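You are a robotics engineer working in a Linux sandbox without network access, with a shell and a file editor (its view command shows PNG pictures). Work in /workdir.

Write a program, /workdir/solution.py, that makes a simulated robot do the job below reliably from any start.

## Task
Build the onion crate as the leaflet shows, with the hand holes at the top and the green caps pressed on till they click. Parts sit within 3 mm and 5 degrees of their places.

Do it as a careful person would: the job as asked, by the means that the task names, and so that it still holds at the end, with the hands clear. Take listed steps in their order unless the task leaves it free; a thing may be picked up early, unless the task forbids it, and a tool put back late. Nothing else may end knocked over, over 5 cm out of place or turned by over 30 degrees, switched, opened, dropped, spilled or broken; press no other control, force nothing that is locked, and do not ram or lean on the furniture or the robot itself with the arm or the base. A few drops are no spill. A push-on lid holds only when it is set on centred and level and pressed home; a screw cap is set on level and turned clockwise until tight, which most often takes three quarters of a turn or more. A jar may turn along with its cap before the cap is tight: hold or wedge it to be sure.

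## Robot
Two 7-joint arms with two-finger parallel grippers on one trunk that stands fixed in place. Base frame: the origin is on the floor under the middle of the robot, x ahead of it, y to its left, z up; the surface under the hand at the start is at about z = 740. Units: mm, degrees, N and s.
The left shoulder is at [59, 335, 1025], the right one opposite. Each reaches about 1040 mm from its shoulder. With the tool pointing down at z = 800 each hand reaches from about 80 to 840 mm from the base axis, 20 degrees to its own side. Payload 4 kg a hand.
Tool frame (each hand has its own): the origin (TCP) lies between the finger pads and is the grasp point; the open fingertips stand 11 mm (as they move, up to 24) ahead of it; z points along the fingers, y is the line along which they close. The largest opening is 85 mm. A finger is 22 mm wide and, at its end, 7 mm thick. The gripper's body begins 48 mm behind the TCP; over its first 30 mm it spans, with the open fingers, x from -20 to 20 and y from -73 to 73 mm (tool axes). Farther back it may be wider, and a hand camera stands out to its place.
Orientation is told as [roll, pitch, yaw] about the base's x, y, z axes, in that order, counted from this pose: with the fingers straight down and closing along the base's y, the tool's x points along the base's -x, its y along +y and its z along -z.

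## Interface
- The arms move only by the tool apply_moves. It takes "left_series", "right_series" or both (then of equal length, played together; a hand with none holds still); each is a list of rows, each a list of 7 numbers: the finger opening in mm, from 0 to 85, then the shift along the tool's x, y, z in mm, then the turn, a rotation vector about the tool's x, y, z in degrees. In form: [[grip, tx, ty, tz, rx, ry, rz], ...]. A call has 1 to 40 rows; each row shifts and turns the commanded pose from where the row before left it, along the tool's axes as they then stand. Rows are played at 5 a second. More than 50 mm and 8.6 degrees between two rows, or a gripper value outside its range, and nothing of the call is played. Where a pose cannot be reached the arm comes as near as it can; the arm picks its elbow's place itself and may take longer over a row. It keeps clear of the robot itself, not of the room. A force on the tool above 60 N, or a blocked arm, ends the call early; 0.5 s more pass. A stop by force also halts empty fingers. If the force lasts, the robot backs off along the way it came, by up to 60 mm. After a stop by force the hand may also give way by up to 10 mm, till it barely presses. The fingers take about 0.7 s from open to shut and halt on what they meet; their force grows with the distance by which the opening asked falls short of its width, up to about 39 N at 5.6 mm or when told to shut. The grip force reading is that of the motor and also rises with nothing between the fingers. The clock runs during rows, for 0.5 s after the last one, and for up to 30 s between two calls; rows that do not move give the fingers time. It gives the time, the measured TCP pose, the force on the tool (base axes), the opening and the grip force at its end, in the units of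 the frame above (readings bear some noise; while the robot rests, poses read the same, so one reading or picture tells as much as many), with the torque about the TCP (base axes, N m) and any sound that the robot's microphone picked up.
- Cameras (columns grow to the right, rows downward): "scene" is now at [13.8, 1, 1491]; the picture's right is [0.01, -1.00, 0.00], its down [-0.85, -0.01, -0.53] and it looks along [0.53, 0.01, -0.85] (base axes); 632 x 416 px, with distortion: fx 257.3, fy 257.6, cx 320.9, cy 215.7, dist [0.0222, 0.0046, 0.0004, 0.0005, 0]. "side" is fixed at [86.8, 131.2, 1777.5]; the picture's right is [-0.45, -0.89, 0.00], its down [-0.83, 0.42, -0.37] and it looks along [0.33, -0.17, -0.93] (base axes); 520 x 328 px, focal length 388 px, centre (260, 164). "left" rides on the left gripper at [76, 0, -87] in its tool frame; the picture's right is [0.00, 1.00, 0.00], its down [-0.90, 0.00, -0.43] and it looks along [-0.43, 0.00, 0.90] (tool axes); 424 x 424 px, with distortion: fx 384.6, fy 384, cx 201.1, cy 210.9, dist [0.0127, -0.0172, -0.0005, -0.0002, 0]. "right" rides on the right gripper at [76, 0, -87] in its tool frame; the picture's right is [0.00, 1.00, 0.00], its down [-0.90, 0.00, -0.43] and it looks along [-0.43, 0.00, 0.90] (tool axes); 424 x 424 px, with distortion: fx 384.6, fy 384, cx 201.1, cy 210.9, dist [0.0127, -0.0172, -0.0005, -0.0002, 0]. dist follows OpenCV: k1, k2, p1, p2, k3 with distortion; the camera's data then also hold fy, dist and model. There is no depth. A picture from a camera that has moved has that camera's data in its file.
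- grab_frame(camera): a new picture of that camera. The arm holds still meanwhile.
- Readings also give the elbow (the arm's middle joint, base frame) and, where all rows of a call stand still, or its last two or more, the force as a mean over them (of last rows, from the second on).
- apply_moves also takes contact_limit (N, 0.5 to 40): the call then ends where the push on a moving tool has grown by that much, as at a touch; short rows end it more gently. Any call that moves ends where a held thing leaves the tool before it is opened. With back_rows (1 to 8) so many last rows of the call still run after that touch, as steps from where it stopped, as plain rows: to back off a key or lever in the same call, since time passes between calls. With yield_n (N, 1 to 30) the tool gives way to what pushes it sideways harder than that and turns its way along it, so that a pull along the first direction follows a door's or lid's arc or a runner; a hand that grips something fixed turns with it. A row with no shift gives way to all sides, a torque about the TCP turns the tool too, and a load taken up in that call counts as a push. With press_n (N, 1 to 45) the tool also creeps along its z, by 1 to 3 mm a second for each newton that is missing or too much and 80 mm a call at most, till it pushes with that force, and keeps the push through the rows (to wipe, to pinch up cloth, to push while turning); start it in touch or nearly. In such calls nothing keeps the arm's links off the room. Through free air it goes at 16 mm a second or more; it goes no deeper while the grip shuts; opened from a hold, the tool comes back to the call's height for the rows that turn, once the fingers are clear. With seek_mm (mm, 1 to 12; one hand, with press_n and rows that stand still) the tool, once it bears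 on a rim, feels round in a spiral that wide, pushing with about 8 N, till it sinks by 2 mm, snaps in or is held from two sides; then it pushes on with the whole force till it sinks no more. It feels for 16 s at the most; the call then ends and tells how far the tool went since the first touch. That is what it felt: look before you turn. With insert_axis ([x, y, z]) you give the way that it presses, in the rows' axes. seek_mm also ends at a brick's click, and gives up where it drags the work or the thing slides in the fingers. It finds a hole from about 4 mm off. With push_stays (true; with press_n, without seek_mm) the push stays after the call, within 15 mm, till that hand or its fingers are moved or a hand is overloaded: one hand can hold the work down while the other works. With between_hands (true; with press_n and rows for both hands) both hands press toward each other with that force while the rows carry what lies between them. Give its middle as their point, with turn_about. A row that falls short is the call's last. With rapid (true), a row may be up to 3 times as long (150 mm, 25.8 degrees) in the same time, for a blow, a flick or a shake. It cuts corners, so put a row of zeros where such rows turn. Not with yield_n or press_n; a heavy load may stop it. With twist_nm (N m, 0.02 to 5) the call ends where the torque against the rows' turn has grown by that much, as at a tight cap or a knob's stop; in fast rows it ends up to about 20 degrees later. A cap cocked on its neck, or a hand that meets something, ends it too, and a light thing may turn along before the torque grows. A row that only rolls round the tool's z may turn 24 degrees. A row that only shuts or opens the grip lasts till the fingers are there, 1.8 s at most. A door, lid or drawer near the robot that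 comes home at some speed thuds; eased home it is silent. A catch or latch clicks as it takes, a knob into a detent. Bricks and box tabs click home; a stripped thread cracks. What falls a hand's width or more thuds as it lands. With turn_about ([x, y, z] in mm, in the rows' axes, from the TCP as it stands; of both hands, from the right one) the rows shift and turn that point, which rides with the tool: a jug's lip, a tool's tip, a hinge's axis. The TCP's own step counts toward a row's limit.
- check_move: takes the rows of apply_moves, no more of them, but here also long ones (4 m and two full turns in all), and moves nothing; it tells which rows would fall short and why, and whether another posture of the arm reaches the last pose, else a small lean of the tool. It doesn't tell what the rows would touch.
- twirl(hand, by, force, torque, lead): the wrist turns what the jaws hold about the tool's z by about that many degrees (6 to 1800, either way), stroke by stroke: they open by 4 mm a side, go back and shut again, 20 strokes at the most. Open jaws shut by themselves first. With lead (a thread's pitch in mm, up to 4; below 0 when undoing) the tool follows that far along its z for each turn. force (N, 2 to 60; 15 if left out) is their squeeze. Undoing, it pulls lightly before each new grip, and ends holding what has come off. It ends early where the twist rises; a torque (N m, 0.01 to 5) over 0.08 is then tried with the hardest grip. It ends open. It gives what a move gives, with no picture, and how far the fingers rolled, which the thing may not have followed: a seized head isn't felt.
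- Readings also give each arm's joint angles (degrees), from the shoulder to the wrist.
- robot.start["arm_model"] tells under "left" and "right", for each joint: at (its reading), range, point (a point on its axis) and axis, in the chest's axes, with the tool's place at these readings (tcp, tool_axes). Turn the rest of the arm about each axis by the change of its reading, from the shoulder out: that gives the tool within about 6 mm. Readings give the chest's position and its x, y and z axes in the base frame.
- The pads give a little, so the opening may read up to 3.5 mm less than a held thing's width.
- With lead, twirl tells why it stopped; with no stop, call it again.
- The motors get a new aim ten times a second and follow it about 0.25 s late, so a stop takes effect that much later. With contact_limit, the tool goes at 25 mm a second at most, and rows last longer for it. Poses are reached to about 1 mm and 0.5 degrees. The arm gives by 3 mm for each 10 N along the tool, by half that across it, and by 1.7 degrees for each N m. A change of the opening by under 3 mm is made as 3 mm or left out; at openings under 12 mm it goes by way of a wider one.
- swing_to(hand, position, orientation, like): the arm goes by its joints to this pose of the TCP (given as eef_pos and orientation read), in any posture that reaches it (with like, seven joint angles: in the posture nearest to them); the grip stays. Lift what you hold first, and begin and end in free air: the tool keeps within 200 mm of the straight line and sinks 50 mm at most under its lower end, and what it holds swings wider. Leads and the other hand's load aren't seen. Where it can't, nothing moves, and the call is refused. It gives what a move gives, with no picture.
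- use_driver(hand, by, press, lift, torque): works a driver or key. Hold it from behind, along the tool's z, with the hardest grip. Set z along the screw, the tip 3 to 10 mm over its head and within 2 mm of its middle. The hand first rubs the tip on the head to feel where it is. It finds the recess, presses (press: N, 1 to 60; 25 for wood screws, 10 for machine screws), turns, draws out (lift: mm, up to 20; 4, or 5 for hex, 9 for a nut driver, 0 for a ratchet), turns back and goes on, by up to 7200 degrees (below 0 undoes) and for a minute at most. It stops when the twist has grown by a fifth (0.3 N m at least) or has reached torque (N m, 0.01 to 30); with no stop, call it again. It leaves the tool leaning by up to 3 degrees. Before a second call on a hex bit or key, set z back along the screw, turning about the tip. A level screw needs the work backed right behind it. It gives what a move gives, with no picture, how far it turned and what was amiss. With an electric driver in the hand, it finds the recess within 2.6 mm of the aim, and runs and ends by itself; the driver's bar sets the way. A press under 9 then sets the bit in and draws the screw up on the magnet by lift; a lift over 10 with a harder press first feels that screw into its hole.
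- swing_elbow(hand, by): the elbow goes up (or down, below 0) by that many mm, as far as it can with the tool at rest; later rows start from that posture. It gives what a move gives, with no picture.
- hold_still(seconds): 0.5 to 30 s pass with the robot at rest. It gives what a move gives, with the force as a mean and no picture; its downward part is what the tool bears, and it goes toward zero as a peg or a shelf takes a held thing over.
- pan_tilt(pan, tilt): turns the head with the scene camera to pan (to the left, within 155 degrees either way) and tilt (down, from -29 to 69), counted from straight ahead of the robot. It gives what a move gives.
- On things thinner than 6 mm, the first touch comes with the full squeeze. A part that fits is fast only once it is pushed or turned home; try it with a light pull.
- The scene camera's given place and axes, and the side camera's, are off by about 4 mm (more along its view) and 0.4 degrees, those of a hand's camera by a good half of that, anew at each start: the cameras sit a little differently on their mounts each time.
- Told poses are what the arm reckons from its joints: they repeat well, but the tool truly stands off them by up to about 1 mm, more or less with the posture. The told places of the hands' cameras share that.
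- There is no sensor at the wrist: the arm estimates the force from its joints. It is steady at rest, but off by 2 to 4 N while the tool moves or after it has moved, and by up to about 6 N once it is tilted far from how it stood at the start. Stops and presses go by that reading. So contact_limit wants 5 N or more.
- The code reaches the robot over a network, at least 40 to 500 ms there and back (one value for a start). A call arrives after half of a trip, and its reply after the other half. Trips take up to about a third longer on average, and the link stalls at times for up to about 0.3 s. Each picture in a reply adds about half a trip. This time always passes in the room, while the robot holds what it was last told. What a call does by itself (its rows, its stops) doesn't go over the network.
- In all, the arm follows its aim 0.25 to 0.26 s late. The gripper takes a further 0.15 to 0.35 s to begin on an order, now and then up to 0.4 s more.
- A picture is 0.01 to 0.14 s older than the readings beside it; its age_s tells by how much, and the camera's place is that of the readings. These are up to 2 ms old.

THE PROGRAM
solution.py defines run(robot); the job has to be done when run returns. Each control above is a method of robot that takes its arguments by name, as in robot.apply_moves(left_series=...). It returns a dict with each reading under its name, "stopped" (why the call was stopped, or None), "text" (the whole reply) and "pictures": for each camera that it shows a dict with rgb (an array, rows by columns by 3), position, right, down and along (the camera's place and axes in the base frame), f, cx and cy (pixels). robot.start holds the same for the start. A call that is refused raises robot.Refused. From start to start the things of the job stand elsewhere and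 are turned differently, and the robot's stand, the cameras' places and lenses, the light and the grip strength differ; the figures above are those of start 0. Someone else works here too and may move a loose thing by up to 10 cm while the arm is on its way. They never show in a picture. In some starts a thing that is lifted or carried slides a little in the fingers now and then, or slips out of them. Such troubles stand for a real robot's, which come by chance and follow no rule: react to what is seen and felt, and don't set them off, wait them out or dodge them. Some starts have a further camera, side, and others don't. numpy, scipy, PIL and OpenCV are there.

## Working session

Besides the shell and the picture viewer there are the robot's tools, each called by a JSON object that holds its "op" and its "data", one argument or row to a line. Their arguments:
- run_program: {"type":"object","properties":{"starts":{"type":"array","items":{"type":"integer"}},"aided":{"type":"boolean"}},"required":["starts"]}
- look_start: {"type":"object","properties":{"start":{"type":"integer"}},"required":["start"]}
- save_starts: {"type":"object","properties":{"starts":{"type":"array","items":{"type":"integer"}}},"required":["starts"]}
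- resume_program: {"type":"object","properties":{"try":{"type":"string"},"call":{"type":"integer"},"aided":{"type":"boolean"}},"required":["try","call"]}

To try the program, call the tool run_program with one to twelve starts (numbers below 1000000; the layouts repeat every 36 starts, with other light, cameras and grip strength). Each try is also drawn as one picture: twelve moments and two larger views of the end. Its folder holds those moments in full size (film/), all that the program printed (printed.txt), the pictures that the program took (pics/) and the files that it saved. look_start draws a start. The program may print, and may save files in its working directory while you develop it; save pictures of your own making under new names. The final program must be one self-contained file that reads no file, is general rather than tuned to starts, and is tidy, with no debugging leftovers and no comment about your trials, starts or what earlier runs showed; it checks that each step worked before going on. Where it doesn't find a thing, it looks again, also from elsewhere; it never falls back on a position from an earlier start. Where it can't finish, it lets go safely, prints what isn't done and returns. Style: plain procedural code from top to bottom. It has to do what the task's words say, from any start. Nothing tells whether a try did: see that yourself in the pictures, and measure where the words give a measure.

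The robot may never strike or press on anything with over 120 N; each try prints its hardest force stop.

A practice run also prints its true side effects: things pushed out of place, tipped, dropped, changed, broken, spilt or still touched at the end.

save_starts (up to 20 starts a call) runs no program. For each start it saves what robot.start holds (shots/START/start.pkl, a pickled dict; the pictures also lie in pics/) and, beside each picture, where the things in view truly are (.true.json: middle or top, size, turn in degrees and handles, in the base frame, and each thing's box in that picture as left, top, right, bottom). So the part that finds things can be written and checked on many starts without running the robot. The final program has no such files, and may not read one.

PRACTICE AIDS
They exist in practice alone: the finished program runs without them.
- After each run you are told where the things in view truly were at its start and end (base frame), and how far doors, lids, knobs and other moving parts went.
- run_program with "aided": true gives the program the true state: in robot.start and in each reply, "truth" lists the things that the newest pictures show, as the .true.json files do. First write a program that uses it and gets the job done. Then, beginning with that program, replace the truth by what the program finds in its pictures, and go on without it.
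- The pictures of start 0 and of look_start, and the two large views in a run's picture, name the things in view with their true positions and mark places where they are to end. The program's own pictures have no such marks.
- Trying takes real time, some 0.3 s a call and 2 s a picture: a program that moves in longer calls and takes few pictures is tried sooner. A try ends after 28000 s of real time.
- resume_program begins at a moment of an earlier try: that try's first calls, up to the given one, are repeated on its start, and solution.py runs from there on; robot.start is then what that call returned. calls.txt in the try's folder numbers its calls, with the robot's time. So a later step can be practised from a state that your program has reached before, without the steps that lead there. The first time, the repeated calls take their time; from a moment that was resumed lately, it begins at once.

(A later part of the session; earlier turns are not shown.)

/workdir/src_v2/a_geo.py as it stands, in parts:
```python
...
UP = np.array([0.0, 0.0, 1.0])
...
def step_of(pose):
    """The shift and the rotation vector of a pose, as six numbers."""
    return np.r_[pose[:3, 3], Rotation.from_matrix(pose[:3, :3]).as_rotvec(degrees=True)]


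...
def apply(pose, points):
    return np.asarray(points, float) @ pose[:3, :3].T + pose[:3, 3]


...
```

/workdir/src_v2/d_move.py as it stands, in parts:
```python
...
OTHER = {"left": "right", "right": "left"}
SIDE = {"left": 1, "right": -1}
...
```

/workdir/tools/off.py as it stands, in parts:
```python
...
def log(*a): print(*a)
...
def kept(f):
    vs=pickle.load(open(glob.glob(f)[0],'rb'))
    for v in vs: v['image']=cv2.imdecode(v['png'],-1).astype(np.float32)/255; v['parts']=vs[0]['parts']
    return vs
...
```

View /workdir/view/a.png

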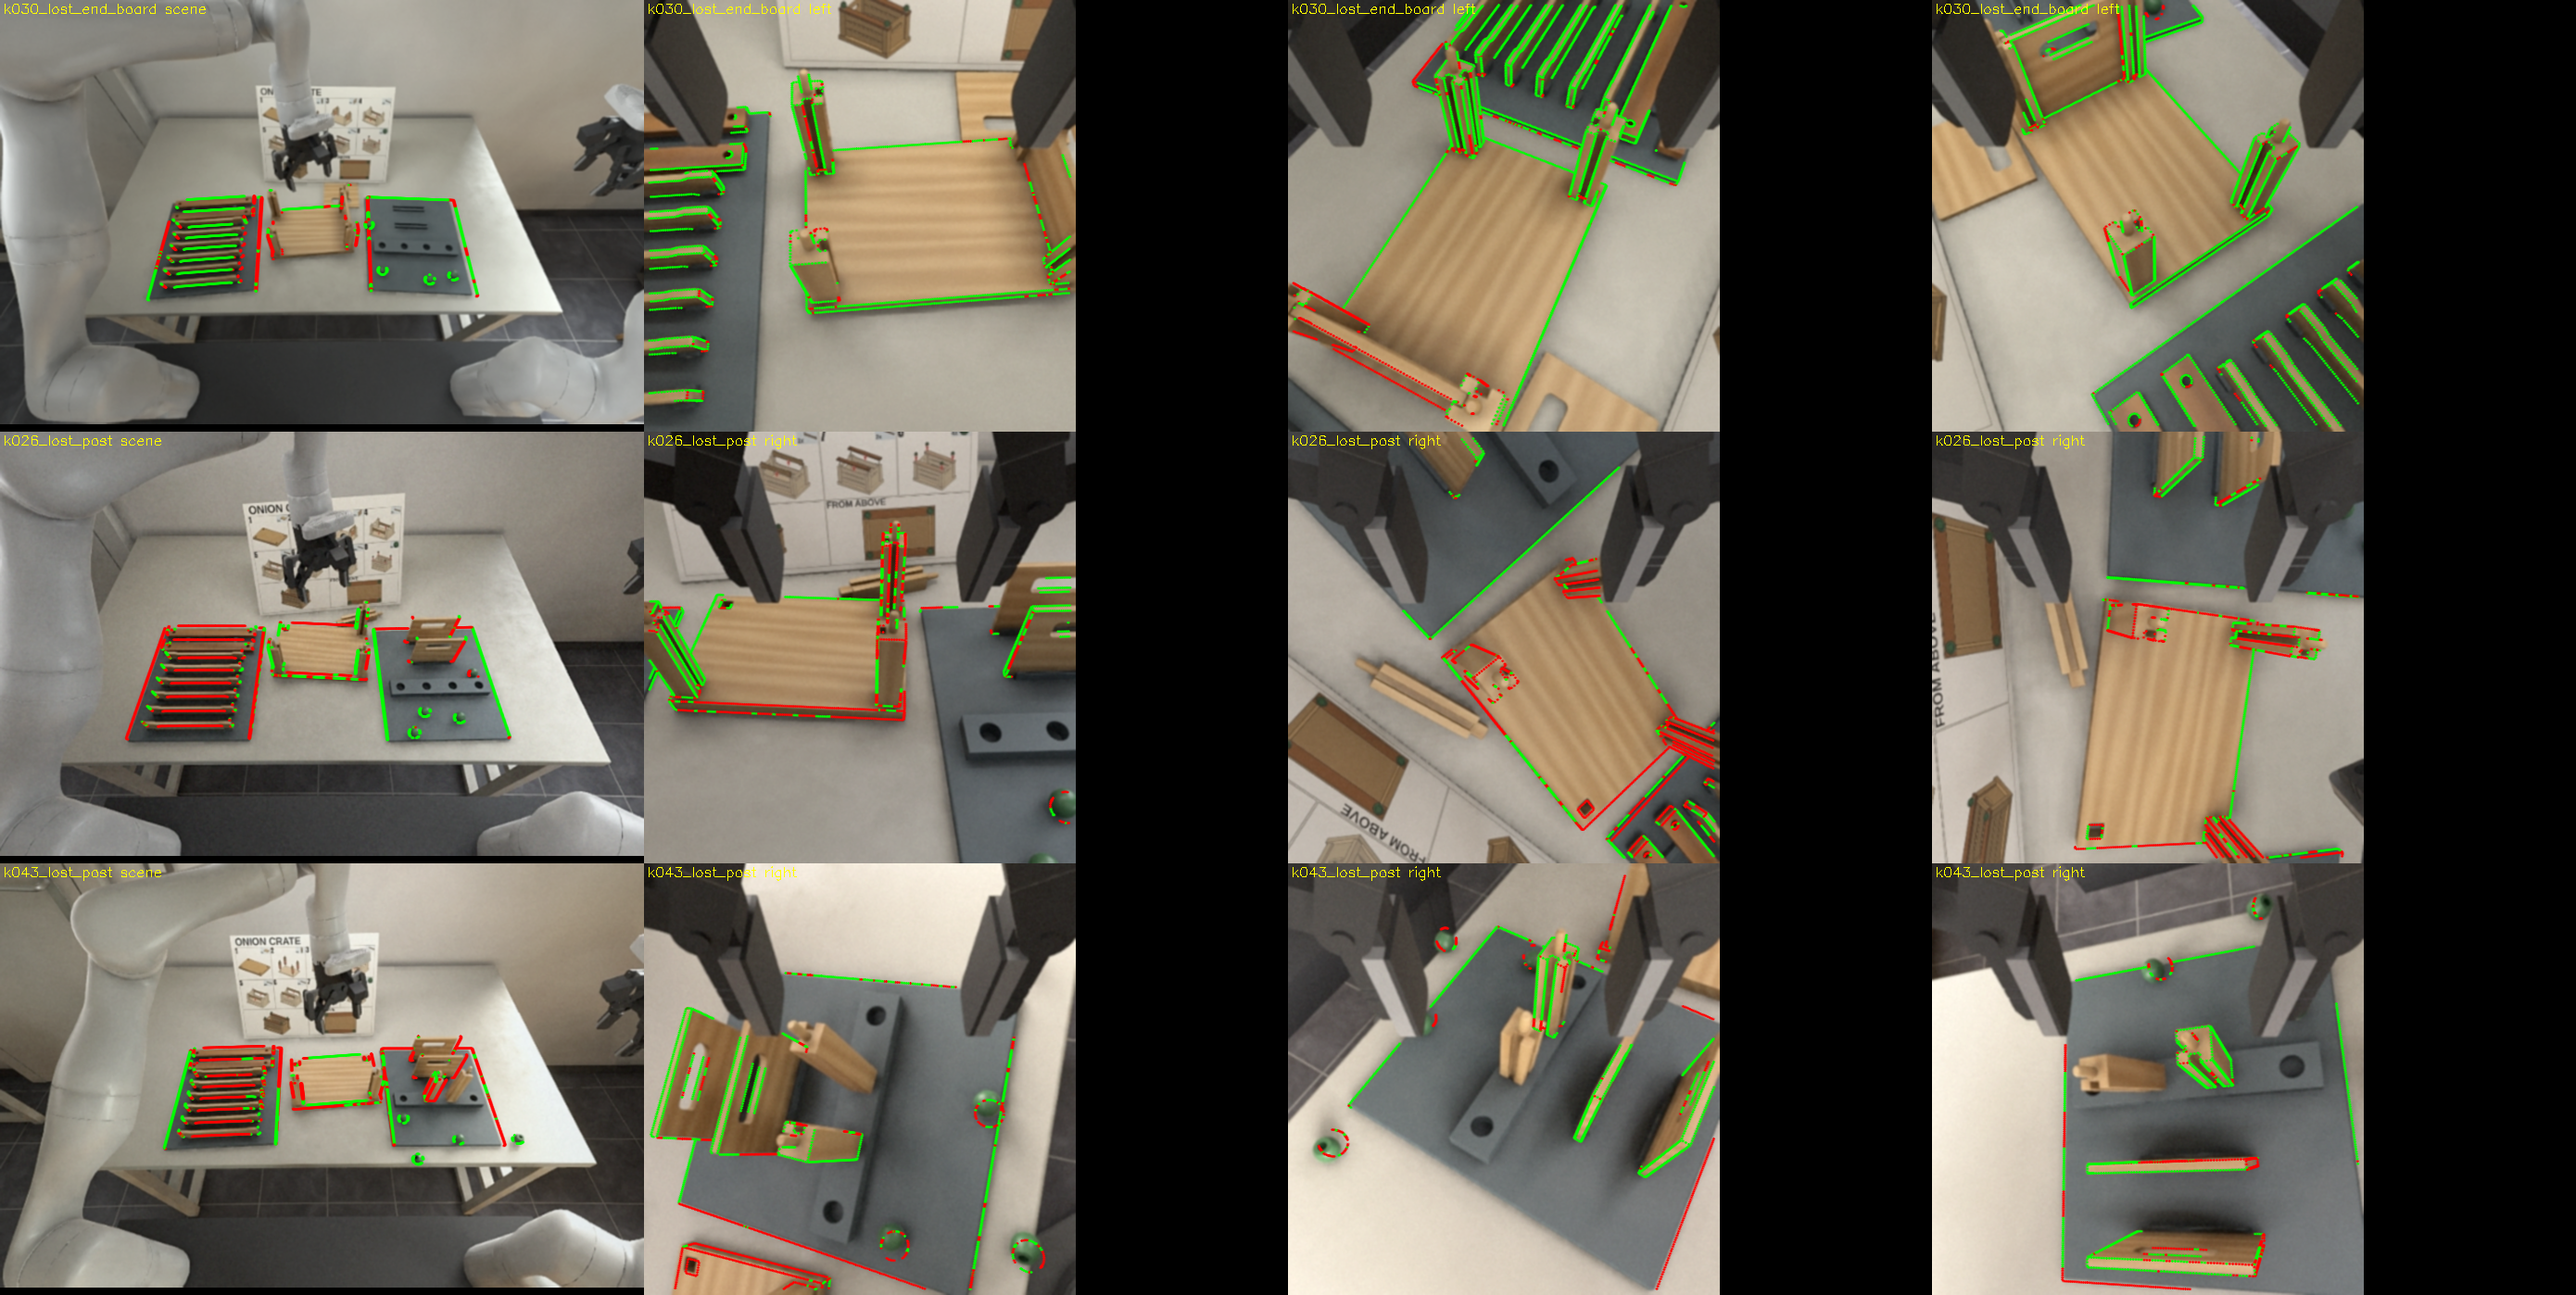

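```bash
cd /workdir; cat > tools/t_watch.py <<'E'
exec(open('/workdir/tools/off.py').read())
import re
for s in (0,2,3,4,5,7,8,9,10):
    L=open(f'runs/014_start{s}/log.txt').read().split('\n')
    cal={}
    for h in OTHER:
        v=kept(f'runs/014_start{s}/k*cal_{h}.pkl')[0]; cal[h]=inv(v['told'])@v['pose']
    print('start',s,{h:step_of(cal[h]) for h in cal})
    for f in sorted(glob.glob(f'runs/014_start{s}/k*placed*.pkl'))[::2]:
        vs=pickle.load(open(f,'rb')); w=vs[1]; b=[p for p in w['parts'] if p['kind']=='board'][0]
        nominal=w['told']@cal[w['camera']]
        c=b['pose'][:3,3]+UP*50
        d=apply(w['pose']@inv(nominal),c)-c
        print('   ',f.split('/')[-1][5:-4].ljust(18),w['camera'].ljust(6),d*SIDE[w['camera']], step_of(inv(nominal)@w['pose']))
E
python3 tools/t_watch.py
```

```text
start 0 {'left': array([ 0.48, -2.46,  4.99, -0.12, -0.03, -0.01]), 'right': array([-1.33,  0.12,  0.98, -0.32,  0.06,  0.15])}
    placed_post        left   [1.06 1.1  0.72] [ 0.91  0.04 -0.15  0.01  0.12  0.05]
    placed_post        left   [1.54 0.86 0.06] [ 0.71  0.25 -0.    0.02  0.14  0.11]
    placed_end_board   left   [1.14 0.47 0.4 ] [ 0.44  0.36 -0.05 -0.07  0.09  0.08]
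    placed_slat        right  [ 0.92  0.16 -0.23] [ 0.51  0.09 -0.85  0.03 -0.02 -0.02]
    placed_slat        right  [ 0.38  0.34 -0.47] [-0.48 -0.35 -0.69 -0.04  0.05 -0.19]
    placed_slat        right  [ 0.46  0.78 -0.67] [-0.88  0.57 -1.04  0.07  0.06 -0.06]
    placed_rail        right  [ 0.67  1.08 -0.38] [-0.39  0.06 -1.12  0.07  0.   -0.01]
    placed_cap         left   [ 0.21 -0.49 -0.62] [-0.1  -0.06  0.6   0.08  0.04  0.1 ]
    placed_cap         left   [ 1.43 -0.09  0.27] [ 0.42 -0.41 -0.61  0.08  0.03 -0.01]
start 2 {'left': array([ 0.75, -0.28, -4.28,  0.03, -0.27,  0.06]), 'right': array([-0.44,  2.28,  1.83,  0.05,  0.18,  0.11])}
    placed_post        left   [-0.33  0.35 -0.21] [-0.09 -0.3  -0.24  0.01  0.03 -0.03]
    placed_post        left   [0.18 0.04 0.02] [ 0.13 -0.25  0.16 -0.03 -0.   -0.02]
    placed_end_board   left   [-0.63 -0.61 -0.44] [-0.55 -0.13  0.56 -0.01 -0.02 -0.05]
    placed_slat        right  [-1.57  0.02 -0.25] [ 0.2   0.76  1.17 -0.05 -0.04  0.13]
    placed_slat        right  [-1.69  0.01 -0.21] [-1.24  0.4   1.24 -0.06  0.07 -0.02]
    placed_slat        right  [-1.61  0.58 -0.8 ] [-0.34  0.62  0.52 -0.1  -0.14  0.07]
    placed_rail        right  [-1.75  0.52 -0.1 ] [-0.63  0.1   1.25 -0.06 -0.08  0.03]
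    placed_cap         left   [-1.68 -0.3   0.18] [ 0.21  1.62  1.18  0.04 -0.01  0.06]
    placed_cap         left   [-0.69  0.37  0.07] [-0.49 -0.36 -0.52  0.04  0.04  0.07]
    placed_cap         left   [-0.65  0.71  0.28] [-0.3   0.09 -1.    0.05  0.06 -0.01]
start 3 {'left': array([ 1.87, -0.44, -3.41,  0.04, -0.21,  0.08]), 'right': array([ 1.15, -0.68, -1.75, -0.54,  0.37, -0.47])}
    placed_post        left   [-0.58  0.12  0.14] [-0.38 -0.28 -0.41 -0.01 -0.   -0.01]
    placed_post        left   [ 0.55 -0.66  0.22] [-0.07  0.45  0.73 -0.    0.02 -0.02]
    placed_end_board   left   [-1.5   0.18 -0.09] [-1.02  0.61  0.58 -0.   -0.02 -0.05]
    placed_slat        right  [ 1.6  -1.62 -0.66] [ 0.87  0.65 -0.94 -0.04  0.16 -0.08]
    placed_slat        right  [ 0.57 -2.03 -0.86] [ 0.85  1.06 -0.35 -0.14 -0.   -0.06]
    placed_slat        right  [ 2.72 -1.73  0.02] [ 1.05  1.01 -1.32 -0.05  0.23 -0.04]
    placed_rail        right  [ 0.45 -2.04 -1.03] [ 0.36  1.15 -0.38 -0.14  0.04 -0.05]
    placed_cap         left   [-0.75  0.34 -0.41] [-0.8   0.52  0.63  0.1   0.02 -0.03]
    placed_cap         left   [-0.13  0.04  0.01] [ 0.1   0.38 -0.02  0.01  0.04 -0.23]
start 4 {'left': array([-1.22,  1.44, -0.46,  0.27, -0.01, -0.32]), 'right': array([ 0.11, -0.14, -6.58,  0.1 , -0.  ,  0.2 ])}
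    placed_post        left   [-1.9  -1.19  1.48] [-0.31  1.58  0.69 -0.2  -0.06  0.06]
    placed_post        left   [-1.59 -2.75  0.33] [-1.19  0.56  0.66 -0.02 -0.2   0.04]
start 5 {'left': array([-1.57, -1.81, -5.76,  0.05, -0.04, -0.38]), 'right': array([ 0.74, -2.12, -6.59, -0.  ,  0.28,  0.24])}
    placed_post        left   [-0.59 -0.46  0.25] [-0.58 -0.06 -0.12 -0.03 -0.04 -0.05]
    placed_post        left   [-0.19 -1.28  0.21] [-0.64  0.28  0.58  0.01 -0.06  0.07]
    placed_end_board   left   [-1.17 -1.67 -0.35] [-0.47  0.57  1.7  -0.07 -0.    0.02]
    placed_slat        right  [-1.66 -0.86 -0.26] [-0.46  0.82  1.45 -0.05 -0.    0.11]
    placed_slat        right  [-1.55 -0.88 -0.21] [-0.47  0.8   1.39 -0.04  0.01  0.1 ]
    placed_slat        right  [-1.25 -0.5  -0.61] [-0.3   0.81  0.74 -0.06  0.01  0.06]
    placed_rail        right  [-1.65 -0.62 -0.51] [-0.53  0.7   1.19 -0.06 -0.03  0.07]
    placed_cap         left   [-1.21 -0.19  0.54] [-0.71  0.43 -0.68 -0.02 -0.04 -0.02]
    placed_cap         left   [-0.92 -0.75  0.28] [-0.57  0.55  0.6  -0.06  0.01  0.04]
    placed_cap         left   [-1.25 -1.11  0.66] [-0.07  0.95  0.76 -0.06 -0.06  0.03]
start 7 {'left': array([-0.85,  2.42, -0.94,  0.19, -0.21, -0.01]), 'right': array([ 0.32, -0.2 , -2.51, -0.35,  0.09, -0.21])}
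    placed_post        left   [ 0.44 -1.4  -0.72] [ 0.75 -0.47  1.13 -0.03  0.03  0.19]
start 8 {'left': array([-0.46, -0.64,  3.15, -0.09, -0.17,  0.24]), 'right': array([ 0.29,  0.11,  1.79,  0.09, -0.06, -0.11])}
    placed_post        left   [-1.25  2.35 -0.68] [ 0.69 -1.09 -1.25  0.1   0.11 -0.05]
    placed_post        left   [-1.52  1.81  0.59] [ 0.23 -0.8  -2.23  0.03  0.07 -0.07]
    placed_end_board   left   [-0.31  2.59  0.93] [ 0.99 -0.2  -1.62 -0.02  0.15 -0.04]
    placed_slat        right  [-2.24  0.6  -0.58] [-0.85  0.61 -0.23 -0.14 -0.23  0.13]
    placed_slat        right  [-1.14  0.53 -0.41] [ 0.27  0.6  -0.14 -0.07 -0.2  -0.  ]
    placed_slat        right  [-0.66  1.68 -0.56] [-0.9   1.39 -1.19  0.27  0.   -0.15]
    placed_rail        right  [-0.38  1.96 -0.52] [-0.2   1.16 -1.42  0.24 -0.1  -0.1 ]
    placed_cap         left   [-2.05  0.77  0.53] [-1.45  0.6  -0.33 -0.14 -0.01 -0.14]
    placed_cap         left   [-1.74  1.03  1.25] [-0.88 -0.31 -1.   -0.22 -0.1  -0.08]
start 9 {'left': array([-1.63, -1.07, -3.86,  0.2 ,  0.16, -0.3 ]), 'right': array([-0.53, -0.42,  0.77, -0.1 , -0.08,  0.07])}
    placed_post        left   [-0.08 -1.02  0.42] [ 0.56  0.33  0.33 -0.06  0.05  0.1 ]
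    placed_post        left   [ 0.81 -1.17  1.32] [ 0.9   0.82  0.26 -0.07  0.06  0.09]
    placed_end_board   left   [ 0.84 -1.2   0.33] [ 0.76  0.28  0.21 -0.01  0.1   0.12]
    placed_slat        right  [ 0.58 -1.85 -0.13] [ 0.25  0.69  0.19 -0.04  0.2   0.04]
    placed_slat        right  [ 0.61 -1.72 -0.27] [-0.12  0.48  0.02 -0.07  0.23  0.01]
    placed_slat        right  [ 1.22 -2.12 -0.63] [ 0.85  1.03  0.04 -0.08  0.15  0.02]
    placed_rail        right  [ 0.42 -1.96 -1.08] [-0.43  1.63  0.74 -0.04  0.13  0.2 ]
    placed_cap         left   [ 1.36 -0.32 -0.66] [ 0.45  0.03  1.43  0.   -0.02  0.09]
    placed_cap         left   [ 1.81 -0.17 -0.28] [ 0.85 -0.23  1.57 -0.04 -0.06  0.16]
    placed_cap         left   [ 1.43 -1.39  0.54] [ 1.54 -0.02  0.42  0.1   0.03  0.1 ]
    placed_cap         left   [ 1.72 -0.29 -0.38] [ 0.9   1.    1.39  0.13  0.03 -0.01]
start 10 {'left': array([ 0.64,  1.66,  0.69, -0.03, -0.19, -0.11]), 'right': array([ 3.55, -1.04,  0.17,  0.05, -0.33,  0.44])}
    placed_post        left   [1.57 0.1  0.26] [ 0.86 -0.3  -0.47  0.06  0.11  0.04]
    placed_post        left   [-2.6  -1.64  0.44] [-1.85 -0.55 -1.66  0.   -0.23  0.11]
    placed_end_board   left   [ 1.04  2.16 -0.15] [ 1.07  0.34 -0.84 -0.05  0.18  0.05]
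    placed_slat        right  [ 0.25 -0.82 -0.32] [ 0.32  0.51 -0.05 -0.01  0.05 -0.07]
    placed_slat        right  [ 0.7  -0.02 -0.28] [ 0.63  0.63 -0.65  0.07 -0.04  0.02]
    placed_slat        right  [0.71 0.27 0.03] [ 0.46  0.31 -0.55  0.08 -0.01 -0.  ]
    placed_rail        right  [ 0.46 -0.13  0.13] [ 0.4   0.03 -0.22  0.01  0.01 -0.04]
    placed_cap         left   [ 0.33 -1.11 -1.27] [-0.15 -0.02  1.59  0.19 -0.01  0.2 ]
    placed_cap         left   [ 1.03 -0.22 -0.55] [ 0.55  0.19  0.27  0.18 -0.01  0.18]
```

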